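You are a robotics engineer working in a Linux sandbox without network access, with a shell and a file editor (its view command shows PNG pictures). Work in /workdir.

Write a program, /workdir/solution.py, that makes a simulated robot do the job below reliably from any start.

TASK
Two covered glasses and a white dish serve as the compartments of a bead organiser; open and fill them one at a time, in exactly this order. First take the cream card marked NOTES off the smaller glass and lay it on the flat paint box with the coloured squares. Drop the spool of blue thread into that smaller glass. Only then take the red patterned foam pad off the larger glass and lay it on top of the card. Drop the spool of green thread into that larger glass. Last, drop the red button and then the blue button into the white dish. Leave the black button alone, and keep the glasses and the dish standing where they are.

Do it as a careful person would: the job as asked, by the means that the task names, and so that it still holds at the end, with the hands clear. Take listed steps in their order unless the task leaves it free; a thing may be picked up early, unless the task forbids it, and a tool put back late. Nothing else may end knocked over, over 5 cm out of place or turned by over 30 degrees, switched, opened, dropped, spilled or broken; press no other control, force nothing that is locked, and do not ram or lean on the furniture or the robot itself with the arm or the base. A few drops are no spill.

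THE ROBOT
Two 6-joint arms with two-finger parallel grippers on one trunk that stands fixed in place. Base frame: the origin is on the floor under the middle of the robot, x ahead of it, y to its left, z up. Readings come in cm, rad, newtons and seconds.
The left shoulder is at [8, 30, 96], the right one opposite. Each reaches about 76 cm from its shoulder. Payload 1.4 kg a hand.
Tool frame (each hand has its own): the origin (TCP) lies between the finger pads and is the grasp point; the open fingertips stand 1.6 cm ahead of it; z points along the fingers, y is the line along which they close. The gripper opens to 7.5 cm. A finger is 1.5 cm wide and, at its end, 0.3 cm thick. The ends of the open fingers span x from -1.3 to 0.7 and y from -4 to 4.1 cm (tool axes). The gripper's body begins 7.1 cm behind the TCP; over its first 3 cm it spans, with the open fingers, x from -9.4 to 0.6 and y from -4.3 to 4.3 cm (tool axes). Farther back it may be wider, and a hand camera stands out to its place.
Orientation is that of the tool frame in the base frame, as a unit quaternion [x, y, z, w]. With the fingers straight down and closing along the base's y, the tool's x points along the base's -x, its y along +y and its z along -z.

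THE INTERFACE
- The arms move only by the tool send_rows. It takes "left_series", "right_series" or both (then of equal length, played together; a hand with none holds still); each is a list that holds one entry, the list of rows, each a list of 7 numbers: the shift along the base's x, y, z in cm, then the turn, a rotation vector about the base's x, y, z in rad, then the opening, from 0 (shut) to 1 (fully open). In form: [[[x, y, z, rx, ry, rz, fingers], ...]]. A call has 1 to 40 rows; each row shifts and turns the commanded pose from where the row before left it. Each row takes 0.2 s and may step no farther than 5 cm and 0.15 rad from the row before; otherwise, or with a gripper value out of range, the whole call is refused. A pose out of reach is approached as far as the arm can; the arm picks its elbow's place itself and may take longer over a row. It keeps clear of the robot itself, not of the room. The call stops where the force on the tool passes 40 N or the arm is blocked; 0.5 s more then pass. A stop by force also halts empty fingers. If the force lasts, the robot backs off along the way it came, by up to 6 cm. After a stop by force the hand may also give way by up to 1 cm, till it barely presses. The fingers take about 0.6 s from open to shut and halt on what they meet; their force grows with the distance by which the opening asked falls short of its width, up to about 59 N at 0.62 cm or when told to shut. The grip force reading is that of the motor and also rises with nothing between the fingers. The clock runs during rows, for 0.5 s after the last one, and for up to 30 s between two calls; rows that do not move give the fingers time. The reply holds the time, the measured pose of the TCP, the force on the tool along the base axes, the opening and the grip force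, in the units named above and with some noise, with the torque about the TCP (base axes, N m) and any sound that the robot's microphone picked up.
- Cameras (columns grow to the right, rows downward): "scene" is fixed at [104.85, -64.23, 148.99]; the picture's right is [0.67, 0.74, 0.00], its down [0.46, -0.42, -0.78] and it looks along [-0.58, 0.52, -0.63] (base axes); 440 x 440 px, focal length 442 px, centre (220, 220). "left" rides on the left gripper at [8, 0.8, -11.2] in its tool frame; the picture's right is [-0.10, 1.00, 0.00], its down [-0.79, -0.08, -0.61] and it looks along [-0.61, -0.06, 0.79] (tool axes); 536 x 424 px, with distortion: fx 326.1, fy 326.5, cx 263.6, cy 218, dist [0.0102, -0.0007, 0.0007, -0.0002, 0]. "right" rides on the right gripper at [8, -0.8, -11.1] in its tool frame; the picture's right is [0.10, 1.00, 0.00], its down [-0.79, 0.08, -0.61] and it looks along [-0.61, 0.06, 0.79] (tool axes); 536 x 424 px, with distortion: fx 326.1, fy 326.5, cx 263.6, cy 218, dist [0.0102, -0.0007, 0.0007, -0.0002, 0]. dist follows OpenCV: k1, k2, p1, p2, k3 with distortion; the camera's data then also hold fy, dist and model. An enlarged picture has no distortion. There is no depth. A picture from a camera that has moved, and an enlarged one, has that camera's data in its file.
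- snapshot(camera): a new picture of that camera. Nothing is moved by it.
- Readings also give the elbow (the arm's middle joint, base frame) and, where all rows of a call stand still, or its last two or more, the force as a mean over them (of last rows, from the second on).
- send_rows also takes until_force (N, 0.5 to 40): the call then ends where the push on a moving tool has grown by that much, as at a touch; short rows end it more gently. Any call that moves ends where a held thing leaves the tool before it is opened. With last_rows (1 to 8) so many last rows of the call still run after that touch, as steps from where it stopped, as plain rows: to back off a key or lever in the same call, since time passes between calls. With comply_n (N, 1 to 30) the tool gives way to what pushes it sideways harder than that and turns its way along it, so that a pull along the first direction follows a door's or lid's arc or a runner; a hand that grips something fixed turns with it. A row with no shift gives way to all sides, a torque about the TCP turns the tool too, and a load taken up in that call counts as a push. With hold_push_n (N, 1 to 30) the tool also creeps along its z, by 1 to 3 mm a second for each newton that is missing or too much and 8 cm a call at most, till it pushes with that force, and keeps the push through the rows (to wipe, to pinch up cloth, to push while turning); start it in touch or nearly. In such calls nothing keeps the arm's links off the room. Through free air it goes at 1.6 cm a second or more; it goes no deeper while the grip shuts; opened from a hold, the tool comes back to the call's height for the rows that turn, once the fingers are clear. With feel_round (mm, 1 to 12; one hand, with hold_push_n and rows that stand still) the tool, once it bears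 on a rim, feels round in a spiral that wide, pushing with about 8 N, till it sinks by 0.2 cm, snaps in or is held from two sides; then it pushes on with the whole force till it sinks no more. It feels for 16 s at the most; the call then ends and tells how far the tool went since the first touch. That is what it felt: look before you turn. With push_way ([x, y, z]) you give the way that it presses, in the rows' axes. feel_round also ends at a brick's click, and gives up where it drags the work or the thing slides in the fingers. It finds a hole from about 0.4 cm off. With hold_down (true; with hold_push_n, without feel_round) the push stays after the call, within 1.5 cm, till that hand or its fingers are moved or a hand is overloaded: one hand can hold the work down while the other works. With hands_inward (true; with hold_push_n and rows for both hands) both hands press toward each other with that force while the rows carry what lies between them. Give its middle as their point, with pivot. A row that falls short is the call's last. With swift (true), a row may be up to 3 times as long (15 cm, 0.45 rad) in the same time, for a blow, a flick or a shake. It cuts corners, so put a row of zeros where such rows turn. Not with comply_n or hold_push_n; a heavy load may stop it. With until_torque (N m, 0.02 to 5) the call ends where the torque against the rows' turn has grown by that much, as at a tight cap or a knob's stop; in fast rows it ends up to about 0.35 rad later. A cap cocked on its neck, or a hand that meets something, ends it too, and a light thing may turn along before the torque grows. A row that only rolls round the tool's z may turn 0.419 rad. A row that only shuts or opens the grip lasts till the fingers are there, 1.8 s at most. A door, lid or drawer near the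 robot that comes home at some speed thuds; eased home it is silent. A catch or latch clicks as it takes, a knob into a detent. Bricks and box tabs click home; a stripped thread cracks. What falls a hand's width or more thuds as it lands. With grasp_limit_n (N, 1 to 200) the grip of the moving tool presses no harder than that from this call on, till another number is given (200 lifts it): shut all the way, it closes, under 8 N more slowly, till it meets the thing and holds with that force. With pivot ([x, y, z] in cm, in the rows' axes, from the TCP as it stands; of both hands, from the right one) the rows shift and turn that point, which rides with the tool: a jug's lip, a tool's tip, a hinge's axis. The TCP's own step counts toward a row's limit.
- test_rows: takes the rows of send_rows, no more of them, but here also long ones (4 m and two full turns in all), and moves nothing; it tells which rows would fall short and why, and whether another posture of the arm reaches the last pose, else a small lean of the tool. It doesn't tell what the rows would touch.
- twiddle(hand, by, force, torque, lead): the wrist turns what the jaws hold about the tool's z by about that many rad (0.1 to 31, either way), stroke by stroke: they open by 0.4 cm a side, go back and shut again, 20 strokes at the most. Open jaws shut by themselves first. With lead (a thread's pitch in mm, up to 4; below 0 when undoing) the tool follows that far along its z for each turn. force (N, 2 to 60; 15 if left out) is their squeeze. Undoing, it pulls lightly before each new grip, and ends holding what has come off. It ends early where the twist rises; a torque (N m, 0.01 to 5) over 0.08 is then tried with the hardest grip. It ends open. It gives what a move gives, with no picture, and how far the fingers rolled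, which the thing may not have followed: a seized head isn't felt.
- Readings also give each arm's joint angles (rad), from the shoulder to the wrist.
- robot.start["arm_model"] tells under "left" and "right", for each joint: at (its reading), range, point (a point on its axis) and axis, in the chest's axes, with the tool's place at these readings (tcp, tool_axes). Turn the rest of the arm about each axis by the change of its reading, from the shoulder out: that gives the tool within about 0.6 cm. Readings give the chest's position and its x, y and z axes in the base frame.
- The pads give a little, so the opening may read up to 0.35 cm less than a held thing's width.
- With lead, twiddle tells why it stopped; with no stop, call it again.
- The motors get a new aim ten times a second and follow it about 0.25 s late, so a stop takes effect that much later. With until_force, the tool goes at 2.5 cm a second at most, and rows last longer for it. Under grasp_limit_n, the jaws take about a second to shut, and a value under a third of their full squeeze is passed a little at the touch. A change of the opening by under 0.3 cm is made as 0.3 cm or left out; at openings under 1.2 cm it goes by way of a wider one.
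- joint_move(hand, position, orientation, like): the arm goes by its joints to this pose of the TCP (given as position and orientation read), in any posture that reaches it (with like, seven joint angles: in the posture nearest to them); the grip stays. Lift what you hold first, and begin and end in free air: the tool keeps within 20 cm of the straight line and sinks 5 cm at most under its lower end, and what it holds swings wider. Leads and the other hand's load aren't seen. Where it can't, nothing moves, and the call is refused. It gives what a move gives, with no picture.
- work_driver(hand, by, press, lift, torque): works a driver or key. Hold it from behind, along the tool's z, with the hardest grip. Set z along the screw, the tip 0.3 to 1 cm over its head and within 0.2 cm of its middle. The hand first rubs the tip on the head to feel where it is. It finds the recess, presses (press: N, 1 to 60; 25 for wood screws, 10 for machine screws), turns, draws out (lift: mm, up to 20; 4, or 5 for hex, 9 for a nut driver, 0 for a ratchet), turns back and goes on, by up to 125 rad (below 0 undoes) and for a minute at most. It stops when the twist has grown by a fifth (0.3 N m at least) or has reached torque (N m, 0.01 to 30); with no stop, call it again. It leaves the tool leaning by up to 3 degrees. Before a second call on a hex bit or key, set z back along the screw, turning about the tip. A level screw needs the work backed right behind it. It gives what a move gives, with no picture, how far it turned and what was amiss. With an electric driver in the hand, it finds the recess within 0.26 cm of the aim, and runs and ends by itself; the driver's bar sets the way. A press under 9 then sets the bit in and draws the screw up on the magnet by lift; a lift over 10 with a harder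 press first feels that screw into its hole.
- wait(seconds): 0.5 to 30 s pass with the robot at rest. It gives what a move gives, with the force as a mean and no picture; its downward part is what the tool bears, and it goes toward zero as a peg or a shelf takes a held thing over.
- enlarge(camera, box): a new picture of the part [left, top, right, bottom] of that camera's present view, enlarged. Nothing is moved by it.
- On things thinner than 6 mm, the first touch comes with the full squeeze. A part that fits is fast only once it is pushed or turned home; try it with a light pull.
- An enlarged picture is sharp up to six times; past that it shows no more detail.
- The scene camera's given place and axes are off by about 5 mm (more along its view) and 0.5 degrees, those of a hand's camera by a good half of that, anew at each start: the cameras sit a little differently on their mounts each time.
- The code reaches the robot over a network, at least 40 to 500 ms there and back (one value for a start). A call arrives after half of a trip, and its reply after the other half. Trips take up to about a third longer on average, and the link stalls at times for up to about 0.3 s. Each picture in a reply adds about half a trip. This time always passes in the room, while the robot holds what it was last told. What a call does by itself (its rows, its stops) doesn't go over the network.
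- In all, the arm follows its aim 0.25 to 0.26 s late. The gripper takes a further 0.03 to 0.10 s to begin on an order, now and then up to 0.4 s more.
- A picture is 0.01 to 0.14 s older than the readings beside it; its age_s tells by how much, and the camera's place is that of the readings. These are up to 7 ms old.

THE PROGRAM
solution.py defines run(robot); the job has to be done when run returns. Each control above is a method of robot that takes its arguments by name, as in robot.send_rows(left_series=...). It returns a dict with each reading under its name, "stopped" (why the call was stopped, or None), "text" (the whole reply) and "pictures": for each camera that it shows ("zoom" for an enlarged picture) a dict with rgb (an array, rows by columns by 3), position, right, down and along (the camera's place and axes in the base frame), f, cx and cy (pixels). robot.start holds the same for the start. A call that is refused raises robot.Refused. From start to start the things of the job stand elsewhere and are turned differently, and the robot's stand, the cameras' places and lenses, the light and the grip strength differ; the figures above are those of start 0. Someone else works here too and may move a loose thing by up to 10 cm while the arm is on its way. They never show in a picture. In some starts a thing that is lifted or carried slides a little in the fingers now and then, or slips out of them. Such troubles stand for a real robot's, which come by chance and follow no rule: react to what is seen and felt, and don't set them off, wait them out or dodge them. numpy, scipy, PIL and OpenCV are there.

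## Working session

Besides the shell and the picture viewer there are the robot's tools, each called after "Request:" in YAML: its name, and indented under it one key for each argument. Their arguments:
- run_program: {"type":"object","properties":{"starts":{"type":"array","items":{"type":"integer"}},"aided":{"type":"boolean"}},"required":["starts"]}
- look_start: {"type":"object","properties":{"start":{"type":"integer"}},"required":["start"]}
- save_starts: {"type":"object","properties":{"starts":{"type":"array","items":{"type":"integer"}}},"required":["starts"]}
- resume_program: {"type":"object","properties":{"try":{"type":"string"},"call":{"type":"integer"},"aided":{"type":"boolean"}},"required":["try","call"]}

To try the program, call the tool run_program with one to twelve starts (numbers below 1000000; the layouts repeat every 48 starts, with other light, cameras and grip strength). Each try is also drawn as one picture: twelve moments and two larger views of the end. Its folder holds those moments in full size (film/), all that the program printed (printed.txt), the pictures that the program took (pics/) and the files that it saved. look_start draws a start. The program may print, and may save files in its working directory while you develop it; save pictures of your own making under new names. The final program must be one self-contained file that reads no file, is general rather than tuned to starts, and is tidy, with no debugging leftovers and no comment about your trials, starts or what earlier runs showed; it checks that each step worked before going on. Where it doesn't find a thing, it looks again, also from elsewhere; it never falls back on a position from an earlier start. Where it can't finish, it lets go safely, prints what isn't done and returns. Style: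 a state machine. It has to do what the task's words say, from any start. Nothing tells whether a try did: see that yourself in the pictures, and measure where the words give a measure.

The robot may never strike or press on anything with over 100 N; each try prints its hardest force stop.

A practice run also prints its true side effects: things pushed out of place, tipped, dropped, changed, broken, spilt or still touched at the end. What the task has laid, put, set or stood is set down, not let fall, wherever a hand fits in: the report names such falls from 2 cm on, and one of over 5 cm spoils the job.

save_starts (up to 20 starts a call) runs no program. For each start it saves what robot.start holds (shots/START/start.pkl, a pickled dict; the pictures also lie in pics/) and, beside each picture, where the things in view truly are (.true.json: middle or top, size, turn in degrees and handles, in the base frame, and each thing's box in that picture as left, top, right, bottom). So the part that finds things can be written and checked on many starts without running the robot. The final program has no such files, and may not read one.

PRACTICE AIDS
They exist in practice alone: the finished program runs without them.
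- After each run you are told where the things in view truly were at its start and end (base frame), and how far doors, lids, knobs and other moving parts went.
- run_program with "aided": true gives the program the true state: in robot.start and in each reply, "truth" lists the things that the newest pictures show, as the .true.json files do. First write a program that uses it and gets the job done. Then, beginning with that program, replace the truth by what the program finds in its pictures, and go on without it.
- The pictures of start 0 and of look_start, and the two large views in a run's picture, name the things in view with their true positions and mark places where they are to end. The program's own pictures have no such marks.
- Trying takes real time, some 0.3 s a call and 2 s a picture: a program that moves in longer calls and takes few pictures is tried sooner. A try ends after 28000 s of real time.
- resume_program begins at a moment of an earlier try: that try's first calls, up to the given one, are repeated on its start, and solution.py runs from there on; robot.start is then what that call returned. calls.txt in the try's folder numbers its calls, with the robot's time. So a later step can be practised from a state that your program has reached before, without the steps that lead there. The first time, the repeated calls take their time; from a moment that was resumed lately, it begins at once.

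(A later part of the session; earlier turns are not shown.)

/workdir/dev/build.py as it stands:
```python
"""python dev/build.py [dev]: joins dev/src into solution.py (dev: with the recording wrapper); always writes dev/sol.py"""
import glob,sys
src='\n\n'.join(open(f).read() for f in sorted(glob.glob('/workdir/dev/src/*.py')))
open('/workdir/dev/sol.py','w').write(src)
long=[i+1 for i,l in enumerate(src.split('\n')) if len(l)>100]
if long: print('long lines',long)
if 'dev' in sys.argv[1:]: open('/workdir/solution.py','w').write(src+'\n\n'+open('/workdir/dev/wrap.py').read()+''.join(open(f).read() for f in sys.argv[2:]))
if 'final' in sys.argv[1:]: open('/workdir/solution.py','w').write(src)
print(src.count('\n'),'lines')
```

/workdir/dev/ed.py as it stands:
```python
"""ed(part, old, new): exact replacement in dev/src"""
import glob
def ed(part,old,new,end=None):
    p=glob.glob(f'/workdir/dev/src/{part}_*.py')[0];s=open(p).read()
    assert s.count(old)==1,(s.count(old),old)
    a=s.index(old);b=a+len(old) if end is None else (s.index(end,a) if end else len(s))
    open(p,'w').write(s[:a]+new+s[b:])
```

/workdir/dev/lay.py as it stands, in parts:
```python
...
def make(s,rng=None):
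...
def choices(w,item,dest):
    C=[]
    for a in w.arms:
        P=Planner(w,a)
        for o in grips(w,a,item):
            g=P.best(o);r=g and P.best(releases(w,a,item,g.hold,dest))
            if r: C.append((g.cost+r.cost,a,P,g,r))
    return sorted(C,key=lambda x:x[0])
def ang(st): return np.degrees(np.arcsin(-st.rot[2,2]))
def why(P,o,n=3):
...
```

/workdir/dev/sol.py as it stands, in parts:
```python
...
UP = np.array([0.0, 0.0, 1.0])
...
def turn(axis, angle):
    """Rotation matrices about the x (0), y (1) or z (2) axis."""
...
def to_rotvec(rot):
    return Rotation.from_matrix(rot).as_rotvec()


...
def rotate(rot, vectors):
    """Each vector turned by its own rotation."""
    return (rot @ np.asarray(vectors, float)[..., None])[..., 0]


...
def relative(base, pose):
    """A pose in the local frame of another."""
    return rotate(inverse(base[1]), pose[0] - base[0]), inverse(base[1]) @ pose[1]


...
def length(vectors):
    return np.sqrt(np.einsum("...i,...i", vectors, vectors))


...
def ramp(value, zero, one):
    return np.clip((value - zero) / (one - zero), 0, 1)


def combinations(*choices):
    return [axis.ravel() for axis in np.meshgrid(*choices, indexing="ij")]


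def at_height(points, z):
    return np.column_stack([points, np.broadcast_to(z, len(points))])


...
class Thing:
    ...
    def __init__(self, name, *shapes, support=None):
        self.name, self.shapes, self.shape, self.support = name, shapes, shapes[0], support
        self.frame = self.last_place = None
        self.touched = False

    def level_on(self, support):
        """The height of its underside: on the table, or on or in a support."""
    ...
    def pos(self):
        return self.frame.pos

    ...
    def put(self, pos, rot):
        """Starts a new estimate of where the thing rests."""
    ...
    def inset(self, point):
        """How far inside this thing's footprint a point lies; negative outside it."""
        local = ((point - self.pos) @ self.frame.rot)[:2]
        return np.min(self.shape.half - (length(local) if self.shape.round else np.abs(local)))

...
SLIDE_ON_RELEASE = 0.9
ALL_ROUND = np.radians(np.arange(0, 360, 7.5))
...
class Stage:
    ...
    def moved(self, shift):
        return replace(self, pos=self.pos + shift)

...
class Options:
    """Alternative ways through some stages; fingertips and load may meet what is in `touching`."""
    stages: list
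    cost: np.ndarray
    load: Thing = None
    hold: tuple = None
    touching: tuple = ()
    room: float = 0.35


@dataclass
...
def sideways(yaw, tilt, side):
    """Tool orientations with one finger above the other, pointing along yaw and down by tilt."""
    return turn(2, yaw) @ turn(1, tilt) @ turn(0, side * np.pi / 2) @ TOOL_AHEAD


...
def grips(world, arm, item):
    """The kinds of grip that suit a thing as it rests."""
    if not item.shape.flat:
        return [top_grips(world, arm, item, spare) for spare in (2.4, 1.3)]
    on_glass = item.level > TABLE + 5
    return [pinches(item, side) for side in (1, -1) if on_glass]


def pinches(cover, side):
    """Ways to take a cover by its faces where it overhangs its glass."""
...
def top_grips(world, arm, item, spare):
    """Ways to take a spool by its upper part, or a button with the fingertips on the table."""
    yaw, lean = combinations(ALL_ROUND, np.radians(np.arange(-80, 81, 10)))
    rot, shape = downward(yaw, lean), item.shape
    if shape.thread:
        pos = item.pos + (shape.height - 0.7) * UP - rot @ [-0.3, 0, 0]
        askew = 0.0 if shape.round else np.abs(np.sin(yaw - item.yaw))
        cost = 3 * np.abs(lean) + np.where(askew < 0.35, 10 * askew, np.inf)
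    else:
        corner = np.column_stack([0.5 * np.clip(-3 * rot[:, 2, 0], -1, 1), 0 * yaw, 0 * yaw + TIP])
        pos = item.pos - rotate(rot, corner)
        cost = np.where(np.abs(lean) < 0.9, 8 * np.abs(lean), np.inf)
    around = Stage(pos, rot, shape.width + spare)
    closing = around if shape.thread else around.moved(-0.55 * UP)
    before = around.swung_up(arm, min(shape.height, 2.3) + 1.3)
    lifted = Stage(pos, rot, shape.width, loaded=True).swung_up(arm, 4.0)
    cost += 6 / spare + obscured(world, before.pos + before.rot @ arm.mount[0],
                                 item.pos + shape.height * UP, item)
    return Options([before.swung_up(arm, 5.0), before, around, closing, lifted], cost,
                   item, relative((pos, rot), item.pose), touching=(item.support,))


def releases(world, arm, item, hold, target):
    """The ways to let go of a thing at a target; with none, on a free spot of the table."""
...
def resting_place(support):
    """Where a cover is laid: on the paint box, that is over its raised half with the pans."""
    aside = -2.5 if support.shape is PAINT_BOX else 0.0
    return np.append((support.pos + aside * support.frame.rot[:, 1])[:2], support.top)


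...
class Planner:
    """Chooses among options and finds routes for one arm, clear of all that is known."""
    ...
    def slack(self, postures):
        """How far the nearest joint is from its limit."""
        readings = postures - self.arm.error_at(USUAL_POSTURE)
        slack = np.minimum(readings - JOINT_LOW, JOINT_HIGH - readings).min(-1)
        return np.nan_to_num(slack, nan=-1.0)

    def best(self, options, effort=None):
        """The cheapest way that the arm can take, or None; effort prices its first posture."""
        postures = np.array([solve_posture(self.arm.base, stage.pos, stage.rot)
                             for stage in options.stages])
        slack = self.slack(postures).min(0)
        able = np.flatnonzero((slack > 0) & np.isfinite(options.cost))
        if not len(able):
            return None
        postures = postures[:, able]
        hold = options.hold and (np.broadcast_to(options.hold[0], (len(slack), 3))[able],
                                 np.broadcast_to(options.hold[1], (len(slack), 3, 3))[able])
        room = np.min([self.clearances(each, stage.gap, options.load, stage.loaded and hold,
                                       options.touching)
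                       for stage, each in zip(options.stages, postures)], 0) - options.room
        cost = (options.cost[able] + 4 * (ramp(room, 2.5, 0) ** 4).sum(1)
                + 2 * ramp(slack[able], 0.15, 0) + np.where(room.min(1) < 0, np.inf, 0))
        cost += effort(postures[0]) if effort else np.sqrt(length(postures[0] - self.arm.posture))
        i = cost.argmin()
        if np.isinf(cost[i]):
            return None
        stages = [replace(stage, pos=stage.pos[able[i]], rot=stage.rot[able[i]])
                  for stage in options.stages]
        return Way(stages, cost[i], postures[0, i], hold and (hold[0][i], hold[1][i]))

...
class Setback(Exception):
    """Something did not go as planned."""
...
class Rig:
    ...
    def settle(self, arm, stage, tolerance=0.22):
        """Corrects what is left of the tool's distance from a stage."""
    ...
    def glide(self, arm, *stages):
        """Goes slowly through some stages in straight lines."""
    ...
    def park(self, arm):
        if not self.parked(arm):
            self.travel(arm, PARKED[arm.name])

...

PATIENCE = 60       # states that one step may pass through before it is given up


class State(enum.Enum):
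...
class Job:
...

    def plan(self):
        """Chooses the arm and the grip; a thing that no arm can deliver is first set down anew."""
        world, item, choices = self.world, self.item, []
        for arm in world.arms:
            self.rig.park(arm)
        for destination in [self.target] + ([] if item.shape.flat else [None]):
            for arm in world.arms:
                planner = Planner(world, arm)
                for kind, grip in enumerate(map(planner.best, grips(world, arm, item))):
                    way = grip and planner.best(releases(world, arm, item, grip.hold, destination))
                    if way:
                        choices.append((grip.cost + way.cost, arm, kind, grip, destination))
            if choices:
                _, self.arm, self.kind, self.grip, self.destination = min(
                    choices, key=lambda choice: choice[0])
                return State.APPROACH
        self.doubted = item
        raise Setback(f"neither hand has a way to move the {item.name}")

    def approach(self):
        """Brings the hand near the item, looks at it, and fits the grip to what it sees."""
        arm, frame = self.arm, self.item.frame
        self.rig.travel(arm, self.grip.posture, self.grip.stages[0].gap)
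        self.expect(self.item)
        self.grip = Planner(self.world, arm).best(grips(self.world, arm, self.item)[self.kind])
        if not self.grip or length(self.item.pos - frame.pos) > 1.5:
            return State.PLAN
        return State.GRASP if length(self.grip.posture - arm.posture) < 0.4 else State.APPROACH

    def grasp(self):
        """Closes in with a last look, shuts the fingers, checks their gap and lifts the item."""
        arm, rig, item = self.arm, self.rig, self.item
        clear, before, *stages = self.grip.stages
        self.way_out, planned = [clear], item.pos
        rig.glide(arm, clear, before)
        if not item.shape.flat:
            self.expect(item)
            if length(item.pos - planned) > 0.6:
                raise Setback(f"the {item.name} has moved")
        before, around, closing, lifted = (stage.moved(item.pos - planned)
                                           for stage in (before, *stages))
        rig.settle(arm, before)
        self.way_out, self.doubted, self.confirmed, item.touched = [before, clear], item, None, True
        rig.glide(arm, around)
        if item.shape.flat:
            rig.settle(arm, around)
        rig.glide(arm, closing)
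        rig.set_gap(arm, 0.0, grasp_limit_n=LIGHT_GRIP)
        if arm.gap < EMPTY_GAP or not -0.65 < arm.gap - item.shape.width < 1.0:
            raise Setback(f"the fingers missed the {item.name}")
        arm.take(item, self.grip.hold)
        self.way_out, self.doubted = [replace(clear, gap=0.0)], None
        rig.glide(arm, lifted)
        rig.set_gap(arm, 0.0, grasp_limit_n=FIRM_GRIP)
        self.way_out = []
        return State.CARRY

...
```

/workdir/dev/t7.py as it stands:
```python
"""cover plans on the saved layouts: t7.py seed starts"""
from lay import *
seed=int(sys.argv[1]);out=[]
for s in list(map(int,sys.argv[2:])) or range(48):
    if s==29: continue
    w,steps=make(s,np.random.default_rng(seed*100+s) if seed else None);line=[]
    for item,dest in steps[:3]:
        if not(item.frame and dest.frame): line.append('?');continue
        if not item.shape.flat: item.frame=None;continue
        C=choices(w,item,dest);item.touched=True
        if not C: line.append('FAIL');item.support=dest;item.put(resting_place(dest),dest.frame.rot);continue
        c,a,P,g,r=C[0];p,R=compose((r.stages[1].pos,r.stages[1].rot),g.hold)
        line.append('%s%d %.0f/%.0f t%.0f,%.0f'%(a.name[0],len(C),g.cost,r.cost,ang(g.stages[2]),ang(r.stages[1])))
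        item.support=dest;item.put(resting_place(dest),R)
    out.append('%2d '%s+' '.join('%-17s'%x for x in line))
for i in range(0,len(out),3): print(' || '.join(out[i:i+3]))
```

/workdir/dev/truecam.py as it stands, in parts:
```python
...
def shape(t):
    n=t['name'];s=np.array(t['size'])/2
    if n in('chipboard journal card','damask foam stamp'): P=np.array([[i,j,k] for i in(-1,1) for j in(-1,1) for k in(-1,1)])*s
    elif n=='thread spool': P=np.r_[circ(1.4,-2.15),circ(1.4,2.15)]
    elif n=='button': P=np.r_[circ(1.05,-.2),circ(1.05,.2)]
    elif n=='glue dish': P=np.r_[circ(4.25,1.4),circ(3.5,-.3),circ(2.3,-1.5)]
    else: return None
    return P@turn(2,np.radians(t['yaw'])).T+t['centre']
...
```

```bash
cd /workdir/dev && python - <<'EOF'
from ed import ed
ed(5,'    return [pinches(item, side) for side in (1, -1) if on_glass]','''    return [pinches(item, side, offset) for side in (1, -1) for offset in (0.0, -2.2, 2.2)
            if on_glass]''')
ed(5,'def pinches(cover, side):','def pinches(cover, side, aside):')
ed(5,'(-2.6, -1.3, 0.0, 1.3, 2.6),','aside + np.array([-0.7, 0.0, 0.7]),')
ed(5,'''    yaw, tilt, steep, along =''','''    yaw, tilt, steep, *aside = combinations(ALL_ROUND, np.radians([12, 16, 21, 27]),
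                                            np.radians([40, 32]), (0, -1.8, 1.8), (0, -1.2, 1.2))
    level, first, last = (sideways(yaw, angle, side) for angle in (0.0, tilt, steep))
    aside = at_height(np.column_stack(aside), 0.0) @ turn(2, support.yaw).T
    flat = resting_place(support) + aside - level @ (hold[0] + [0, 0, SLIDE_ON_RELEASE])
''','    underside')
ed(5,'''    return Options(stages, 3 * askew''','''    cost = 3 * askew + 14 * tilt ** 2 + 8 * (steep.max() - steep) + 2 * length(aside)
    return Options(stages, cost, cover, hold, touching=(support, support.support))


''','def resting_place')
EOF
python build.py dev; ulimit -v 3000000; for i in 0 1 2 3; do time timeout 550 python t7.py $i 15 2 34; done 2>&1 | grep -v '^$\|user\|sys'
cat > t17.py <<'EOF'
"""spool and button plans with randomly moved items: t17.py seed"""
from lay import *
seed=int(sys.argv[1]);n=0;costs=[]
for s in list(map(int,sys.argv[2:])) or range(48):
    if s==29: continue
    rng=np.random.default_rng(seed*100+s);w,steps=make(s,rng);edge=min(t.pos[0] for t in w.placed)-3
    for item,dest in steps:
        if not(item.frame and dest.frame): continue
        item.touched=True
        if item.shape.flat: item.support=dest;item.put(resting_place(dest),turn(2,rng.uniform(0,3)));continue
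        p0=item.pos
        for k in range(3):
            while k:
                p=p0+turn(2,rng.uniform(0,7))[:,0]*rng.uniform(5,10)
                if p[0]>edge and all(t.inset(p)<-item.shape.radius-.2 for t in w.placed if t is not item): item.put(p,np.eye(3));break
            C=choices(w,item,dest);n+=1;R=C or choices(w,item,None)
            if C: costs.append(C[0][0])
            if not C or C[0][0]>24:
                print(s,k,item.name,item.pos[:2],'%.0f %.0f lean %.0f'%(C[0][3].cost,C[0][4].cost,90-ang(C[0][3].stages[2])) if C else 'RELAY' if R else 'FAIL',[(t.name,round(-t.inset(item.pos),1)) for t in w.placed if t is not item and t.inset(item.pos)>-5],flush=True)
                if not R and len(sys.argv)>2:
                    for a in w.arms: why(Planner(w,a),grips(w,a,item)[1],2)
        item.frame=None
print(n,np.percentile(costs,[10,50,90]))
EOF
(timeout 500 python t17.py 1 > /tmp/o1 & timeout 500 python t17.py 2 >/tmp/o2; wait); cat /tmp/o1 /tmp/o2 | sed 's/np.float64//g'
```

```text
long lines [1560]
1775 lines
15 l4 5/11 t24,16    l10 6/6 t18,12    ||  2 l8 6/6 t24,27     l9 5/5 t12,21     || 34 l10 7/6 t24,21    l12 5/4 t12,21   
real	1m0.582s
15 l4 5/11 t24,16    l9 6/6 t18,12     ||  2 l8 6/6 t24,27     l9 5/5 t12,21     || 34 l10 6/6 t24,21    l12 5/4 t12,16   
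real	0m56.039s
15 l5 4/11 t18,16    l10 6/6 t18,12    ||  2 l8 6/6 t24,27     l9 5/5 t12,21     || 34 l10 7/6 t24,21    l12 5/4 t12,21   
real	0m55.583s
15 l5 4/11 t18,16    l11 6/6 t18,12    ||  2 l8 6/6 t24,27     l10 5/5 t12,21    || 34 l10 7/6 t24,21    l12 5/4 t12,21   
real	0m59.260s
Still running in the background as job /tmp/bash_jobs.1000/21bc43bbbe08 (pid 3925).
```

```bash
cat /tmp/o1 /tmp/o2 | sed 's/np.float64//g'
```

```text
2 0 blue button [36.  -4.1] FAIL [('foam pad', (4.0)), ('card', (1.9)), ('paint box', (1.9)), ('larger glass', (3.0))]
2 2 blue button [43.65 -4.44] FAIL [('foam pad', (1.3)), ('card', (2.5)), ('paint box', (2.1))]
22 1 blue button [51.95 12.34] 15 13 lean 0 [('foam pad', (4.2)), ('paint box', (3.5)), ('larger glass', (4.1))]
23 1 red button [ 49.27 -18.61] FAIL [('white dish', (2.2)), ('larger glass', (3.9))]
2 0 blue button [36.  -4.1] FAIL [('foam pad', (3.0)), ('card', (1.8)), ('paint box', (1.9)), ('larger glass', (3.0))]
3 2 blue button [37.36  8.48] FAIL [('foam pad', (3.2)), ('paint box', (1.8))]
8 1 blue spool [59.54  4.79] FAIL [('smaller glass', (1.9))]
12 1 blue spool [60.62 24.15] FAIL [('smaller glass', (1.7))]
13 2 blue spool [75.84 35.14] FAIL []
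13 1 blue button [71.08 -6.53] FAIL []
13 2 blue button [72.52 -6.71] FAIL []
14 1 blue button [49.04 12.57] 22 16 lean 30 [('foam pad', (2.1)), ('card', (4.2)), ('larger glass', (2.8))]
18 2 green spool [54.58 -2.1 ] FAIL [('larger glass', (2.4))]
22 1 blue spool [44.86 43.76] FAIL [('smaller glass', (1.6))]
23 1 red button [ 51.23 -17.12] FAIL [('white dish', (2.7)), ('larger glass', (1.9))]
23 2 red button [ 48.82 -18.46] FAIL [('white dish', (2.6)), ('larger glass', (4.0))]
```

```bash
cd /workdir/dev; ulimit -v 3000000; (timeout 500 python t17.py 1 2 23 > /tmp/o1 & timeout 500 python t17.py 2 3 13 18 23 >/tmp/o2; wait); cat /tmp/o1 /tmp/o2 | sed 's/np.float64//g'
```

```text
2 0 blue button [36.  -4.1] FAIL [('foam pad', (4.0)), ('card', (1.9)), ('paint box', (1.9)), ('larger glass', (3.0))]
   room 0.1 card stage 3 slack 0.65 stage 0 [-0.72  0.44  0.25  0.37 -0.63  0.98] yaw -103 tilt 49
   room 0.1 card stage 2 slack 0.71 stage 0 [-0.74  0.4   0.33  0.24 -0.57  0.82] yaw -96 tilt 49
   room -0.0 card stage 3 slack 0.45 stage 2 [ 0.8   0.76 -0.11  0.91  0.   -0.64] yaw 42 tilt 88
   room -0.0 card stage 3 slack 0.44 stage 2 [ 0.79  0.78 -0.13  0.92  0.   -0.52] yaw 42 tilt 88
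2 2 blue button [43.65 -4.44] FAIL [('foam pad', (1.3)), ('card', (2.5)), ('paint box', (2.1))]
   room 0.1 larger glass stage 3 slack 0.39 stage 2 [-0.75  1.05 -0.67  1.06 -0.33  1.2 ] yaw -108 tilt 69
   room 0.1 foam pad stage 3 slack 0.18 stage 2 [-0.8   1.17 -0.89  1.2  -0.15  1.03] yaw -97 tilt 79
   room -0.1 larger glass stage 1 slack 0.82 stage 0 [ 0.49  0.36  0.42  0.12  0.51 -0.68] yaw 73 tilt 48
   room -0.1 foam pad stage 3 slack 0.74 stage 0 [ 0.47  0.39  0.35  0.23  0.58 -0.83] yaw 81 tilt 49
23 1 red button [ 49.27 -18.61] FAIL [('white dish', (2.2)), ('larger glass', (3.9))]
   room -0.4 table stage 3 slack 0.50 stage 2 [-0.78  1.13 -0.57  0.16 -0.2   0.17] yaw -60 tilt 39
   room -0.4 table stage 3 slack 0.37 stage 2 [-0.9   1.19 -0.7   0.28  0.38 -0.35] yaw -23 tilt 39
   room 0.0 larger glass stage 2 slack 0.76 stage 0 [ 0.35  0.44  0.18  0.63 -0.51  1.22] yaw -49 tilt 59
   room 0.0 white dish stage 3 slack 0.59 stage 2 [ 0.14  0.79 -0.16  0.94 -0.    1.32] yaw 14 tilt 88
24 [ 6.94 12.38 14.49]
3 2 blue button [37.36  8.48] FAIL [('foam pad', (3.2)), ('paint box', (1.8))]
   room 0.1 paint box stage 2 slack 0.06 stage 2 [-0.9   0.51  0.55  0.35  0.5   1.89] yaw 19 tilt 59
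   room 0.1 paint box stage 3 slack 0.02 stage 2 [-0.69  0.54  0.27  0.76 -0.    1.93] yaw -33 tilt 87
   room 0.3 paint box stage 2 slack 0.04 stage 2 [ 1.06  0.92 -0.4   1.01 -0.17 -1.82] yaw -6 tilt 79
   room 0.2 paint box stage 2 slack 0.14 stage 2 [ 1.17  0.92 -0.26  0.83 -0.52 -1.73] yaw -12 tilt 59
13 2 blue spool [75.84 35.14] FAIL []
   room -0.5 table stage 2 slack 0.31 stage 2 [ 0.02  1.25 -0.82  0.12  0.32 -0.19] yaw 22 tilt 27
   room -0.5 table stage 2 slack 0.42 stage 2 [ 0.07  1.2  -0.71  0.03  0.05 -0.03] yaw 7 tilt 27
   unreachable
13 1 blue button [71.08 -6.53] FAIL []
   unreachable
   room -0.4 table stage 3 slack 0.26 stage 2 [ 0.34  1.24 -0.82  0.28 -0.06  0.05] yaw 15 tilt 39
   room -0.4 table stage 3 slack 0.22 stage 2 [ 0.29  1.26 -0.87  0.32  0.18 -0.15] yaw 30 tilt 39
13 2 blue button [72.52 -6.71] FAIL []
   unreachable
   room -0.4 table stage 3 slack -0.01 stage 2 [ 0.33  1.37 -1.09  0.41 -0.05  0.04] yaw 15 tilt 39
   room -0.4 table stage 3 slack -0.01 stage 2 [ 0.3   1.38 -1.1   0.42  0.07 -0.06] yaw 22 tilt 39
18 2 green spool [54.58 -2.1 ] FAIL [('larger glass', (2.4))]
   room -0.0 larger glass stage 2 slack 0.68 stage 2 [-0.49  0.92 -0.4   0.52 -0.49  0.68] yaw -72 tilt 47
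   room -0.1 larger glass stage 2 slack 1.12 stage 2 [-0.58  0.73  0.09 -0.13 -0.06  0.05] yaw -37 tilt 36
   room -0.1 larger glass stage 2 slack -0.00 stage 2 [ 0.69  1.27 -1.06  1.1  -0.84  1.23] yaw -35 tilt 39
   room -0.1 larger glass stage 2 slack 0.33 stage 2 [ 0.56  1.06 -0.72  0.78 -0.27  0.5 ] yaw 3 tilt 57
23 1 red button [ 51.23 -17.12] FAIL [('white dish', (2.7)), ('larger glass', (1.9))]
   room -0.4 larger glass stage 3 slack 0.05 stage 2 [-0.82  1.27 -1.02  0.62  0.11 -0.13] yaw -38 tilt 49
   room -0.4 table stage 3 slack 0.54 stage 2 [-0.85  1.07 -0.52  0.17  0.25 -0.22] yaw -30 tilt 39
   room 0.0 white dish stage 2 slack 0.32 stage 2 [ 0.19  0.86 -0.33  1.04 -0.    1.63] yaw 17 tilt 88
   room 0.0 white dish stage 2 slack 0.79 stage 0 [ 0.13  0.43  0.23  0.36  0.61 -0.91] yaw 66 tilt 49
23 2 red button [ 48.82 -18.46] FAIL [('white dish', (2.6)), ('larger glass', (4.0))]
   room -0.1 larger glass stage 3 slack 0.20 stage 2 [-0.85  1.19 -0.86  0.54  0.04 -0.05] yaw -45 tilt 48
   room -0.1 larger glass stage 2 slack 0.06 stage 2 [-0.79  1.26 -1.    0.65 -0.24  0.3 ] yaw -67 tilt 49
   room 0.2 white dish stage 3 slack 0.73 stage 0 [ 0.22  0.21  0.61 -0.08  0.2  -0.23] yaw 29 tilt 48
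   room 0.1 white dish stage 3 slack 0.72 stage 0 [ 0.25  0.2   0.63 -0.11  0.1  -0.11] yaw 22 tilt 48
48 [ 8.02 12.43 14.98]
```

```bash
cd /workdir/dev && python - <<'EOF'
from ed import ed
ed(5,'combinations(ALL_ROUND, np.radians(np.arange(-80, 81, 10)))','combinations(ALL_ROUND, np.radians(np.arange(-56, 57, 4)))')
ed(5,'np.radians(np.arange(-80, 81, 10))','np.radians(np.arange(-60, 61, 10))')
ed(5,'''        pos = item.pos - rotate(rot, corner)
        cost = np.where(np.abs(lean) < 0.9, 8 * np.abs(lean), np.inf)
''','''        pos, cost = item.pos - rotate(rot, corner), 8 * np.abs(lean)
''')
ed(5,'''    closing = around if shape.thread else around.moved(-0.55 * UP)
''','')
ed(5,'before, around, closing, lifted], cost,\n                   item, relative((pos, rot), item.pose), touching=(item.support,))','before, around, around, lifted], cost, item,\n                   relative((pos, rot), item.pose), touching=(item.support,), leeway=0.6)')
ed(5,'''    """Alternative ways through some stages; fingertips and load may meet what is in `touching`."""
''','''    """Alternative ways through some stages.

    touching: what the fingertips and the load may meet.
    room: the distance to keep from all else, of which the leeway may be given up at a high cost.
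    """
''')
ed(5,'    room: float = 0.35\n','    room: float = 0.35\n    leeway: float = 0.25\n')
ed(5,'''        cost = (options.cost[able] +''','''        cost = (options.cost[able] + (4 * ramp(room, 2.5, 0) ** 4 - 30 * np.minimum(room, 0)).sum(1)
                + 2 * ramp(slack[able], 0.15, 0) + 6 * ramp(slack[able], 0.03, 0)
                + np.where(room.min(1) < -options.leeway, np.inf, 0))
''','        cost += effort')
ed(5,'''    cost += 6 / spare + obscured''','''    cost += sum(5 * ramp(length(to_rotvec(rot @ miss.T)), 0.7, 0) for miss in item.misses)
    cost += 6 / spare + obscured''')
ed(5,'(2.4, 1.3)','(2.4, 1.4, 0.8)')
ed(4,'        self.touched = False\n','        self.touched = False\n        self.misses = []\n')
ed(7,'''        if item.shape.flat:
            rig.settle(arm, around)
        rig.glide(arm, closing)
''','''        if item.shape.flat or item.shape.thread:
            rig.settle(arm, around)
            rig.glide(arm, closing)
        else:
            rig.glide(arm, closing.moved(-TABLE_PRESS * UP))
''')
ed(7,'''            raise Setback(f"the fingers missed''','''            item.misses.append(closing.rot)
            raise Setback(f"the fingers missed''')
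ed(7,'before it is given up\n','before it is given up\nTABLE_PRESS = 0.55  # how far below the table the soft arm is sent, to be sure that it touches\n')
ed(7,'    def plan(self)','''    def plan(self):
        """Chooses the arm and the grip; a thing that no arm can deliver is first set down anew."""
        world, item = self.world, self.item
        for arm in world.arms:
            self.rig.park(arm)
        choices = [(grip, kind, arm) for arm in world.arms for kind, grip
                   in enumerate(map(Planner(world, arm).best, grips(world, arm, item))) if grip]
        choices.sort(key=lambda choice: choice[0].cost)
        for destination in [self.target] + ([] if item.shape.flat else [None]):
            least = np.inf
            for grip, kind, arm in choices:
                if grip.cost + 4 < least:
                    way = Planner(world, arm).best(releases(world, arm, item, grip.hold, destination))
                    if way and grip.cost + way.cost < least:
                        least, self.grip, self.kind, self.arm = grip.cost + way.cost, grip, kind, arm
            if least < np.inf:
                self.destination = destination
                return State.APPROACH
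        self.doubted, self.patience = item, self.patience - PATIENCE // 4
        raise Setback(f"neither hand has a way to move the {item.name}")

''','    def approach')
EOF
python build.py dev; ulimit -v 3000000; (timeout 500 python t17.py 1 2 23 > /tmp/o1 & timeout 500 python t17.py 2 3 8 12 13 18 22 23 >/tmp/o2; wait); cat /tmp/o1 /tmp/o2 | sed 's/np.float64//g'
```

```text
long lines [1567, 1598, 1600]
1787 lines
2 2 blue button [43.65 -4.44] 33 4 lean 44 [('foam pad', (1.3)), ('card', (2.5)), ('paint box', (2.1))]
24 [ 7.1  12.55 20.09]
8 1 blue spool [59.54  4.79] 22 9 lean 32 [('smaller glass', (1.9))]
12 1 blue spool [60.62 24.15] 22 9 lean 24 [('smaller glass', (1.7))]
13 2 blue button [72.52 -6.71] FAIL []
   unreachable
   room -0.4 table stage 2 slack 0.12 stage 2 [ 0.35  1.33 -0.97  0.32 -0.17  0.14] yaw 8 tilt 37
   room -0.4 table stage 2 slack 0.17 stage 2 [ 0.33  1.3  -0.91  0.28 -0.05  0.04] yaw 15 tilt 37
18 2 green spool [54.58 -2.1 ] 22 9 lean 24 [('larger glass', (2.4))]
22 1 blue spool [44.86 43.76] 21 9 lean 4 [('smaller glass', (1.6))]
23 1 red button [ 51.23 -17.12] 22 4 lean 0 [('white dish', (2.7)), ('larger glass', (1.9))]
84 [ 7.75 12.58 19.42]
```

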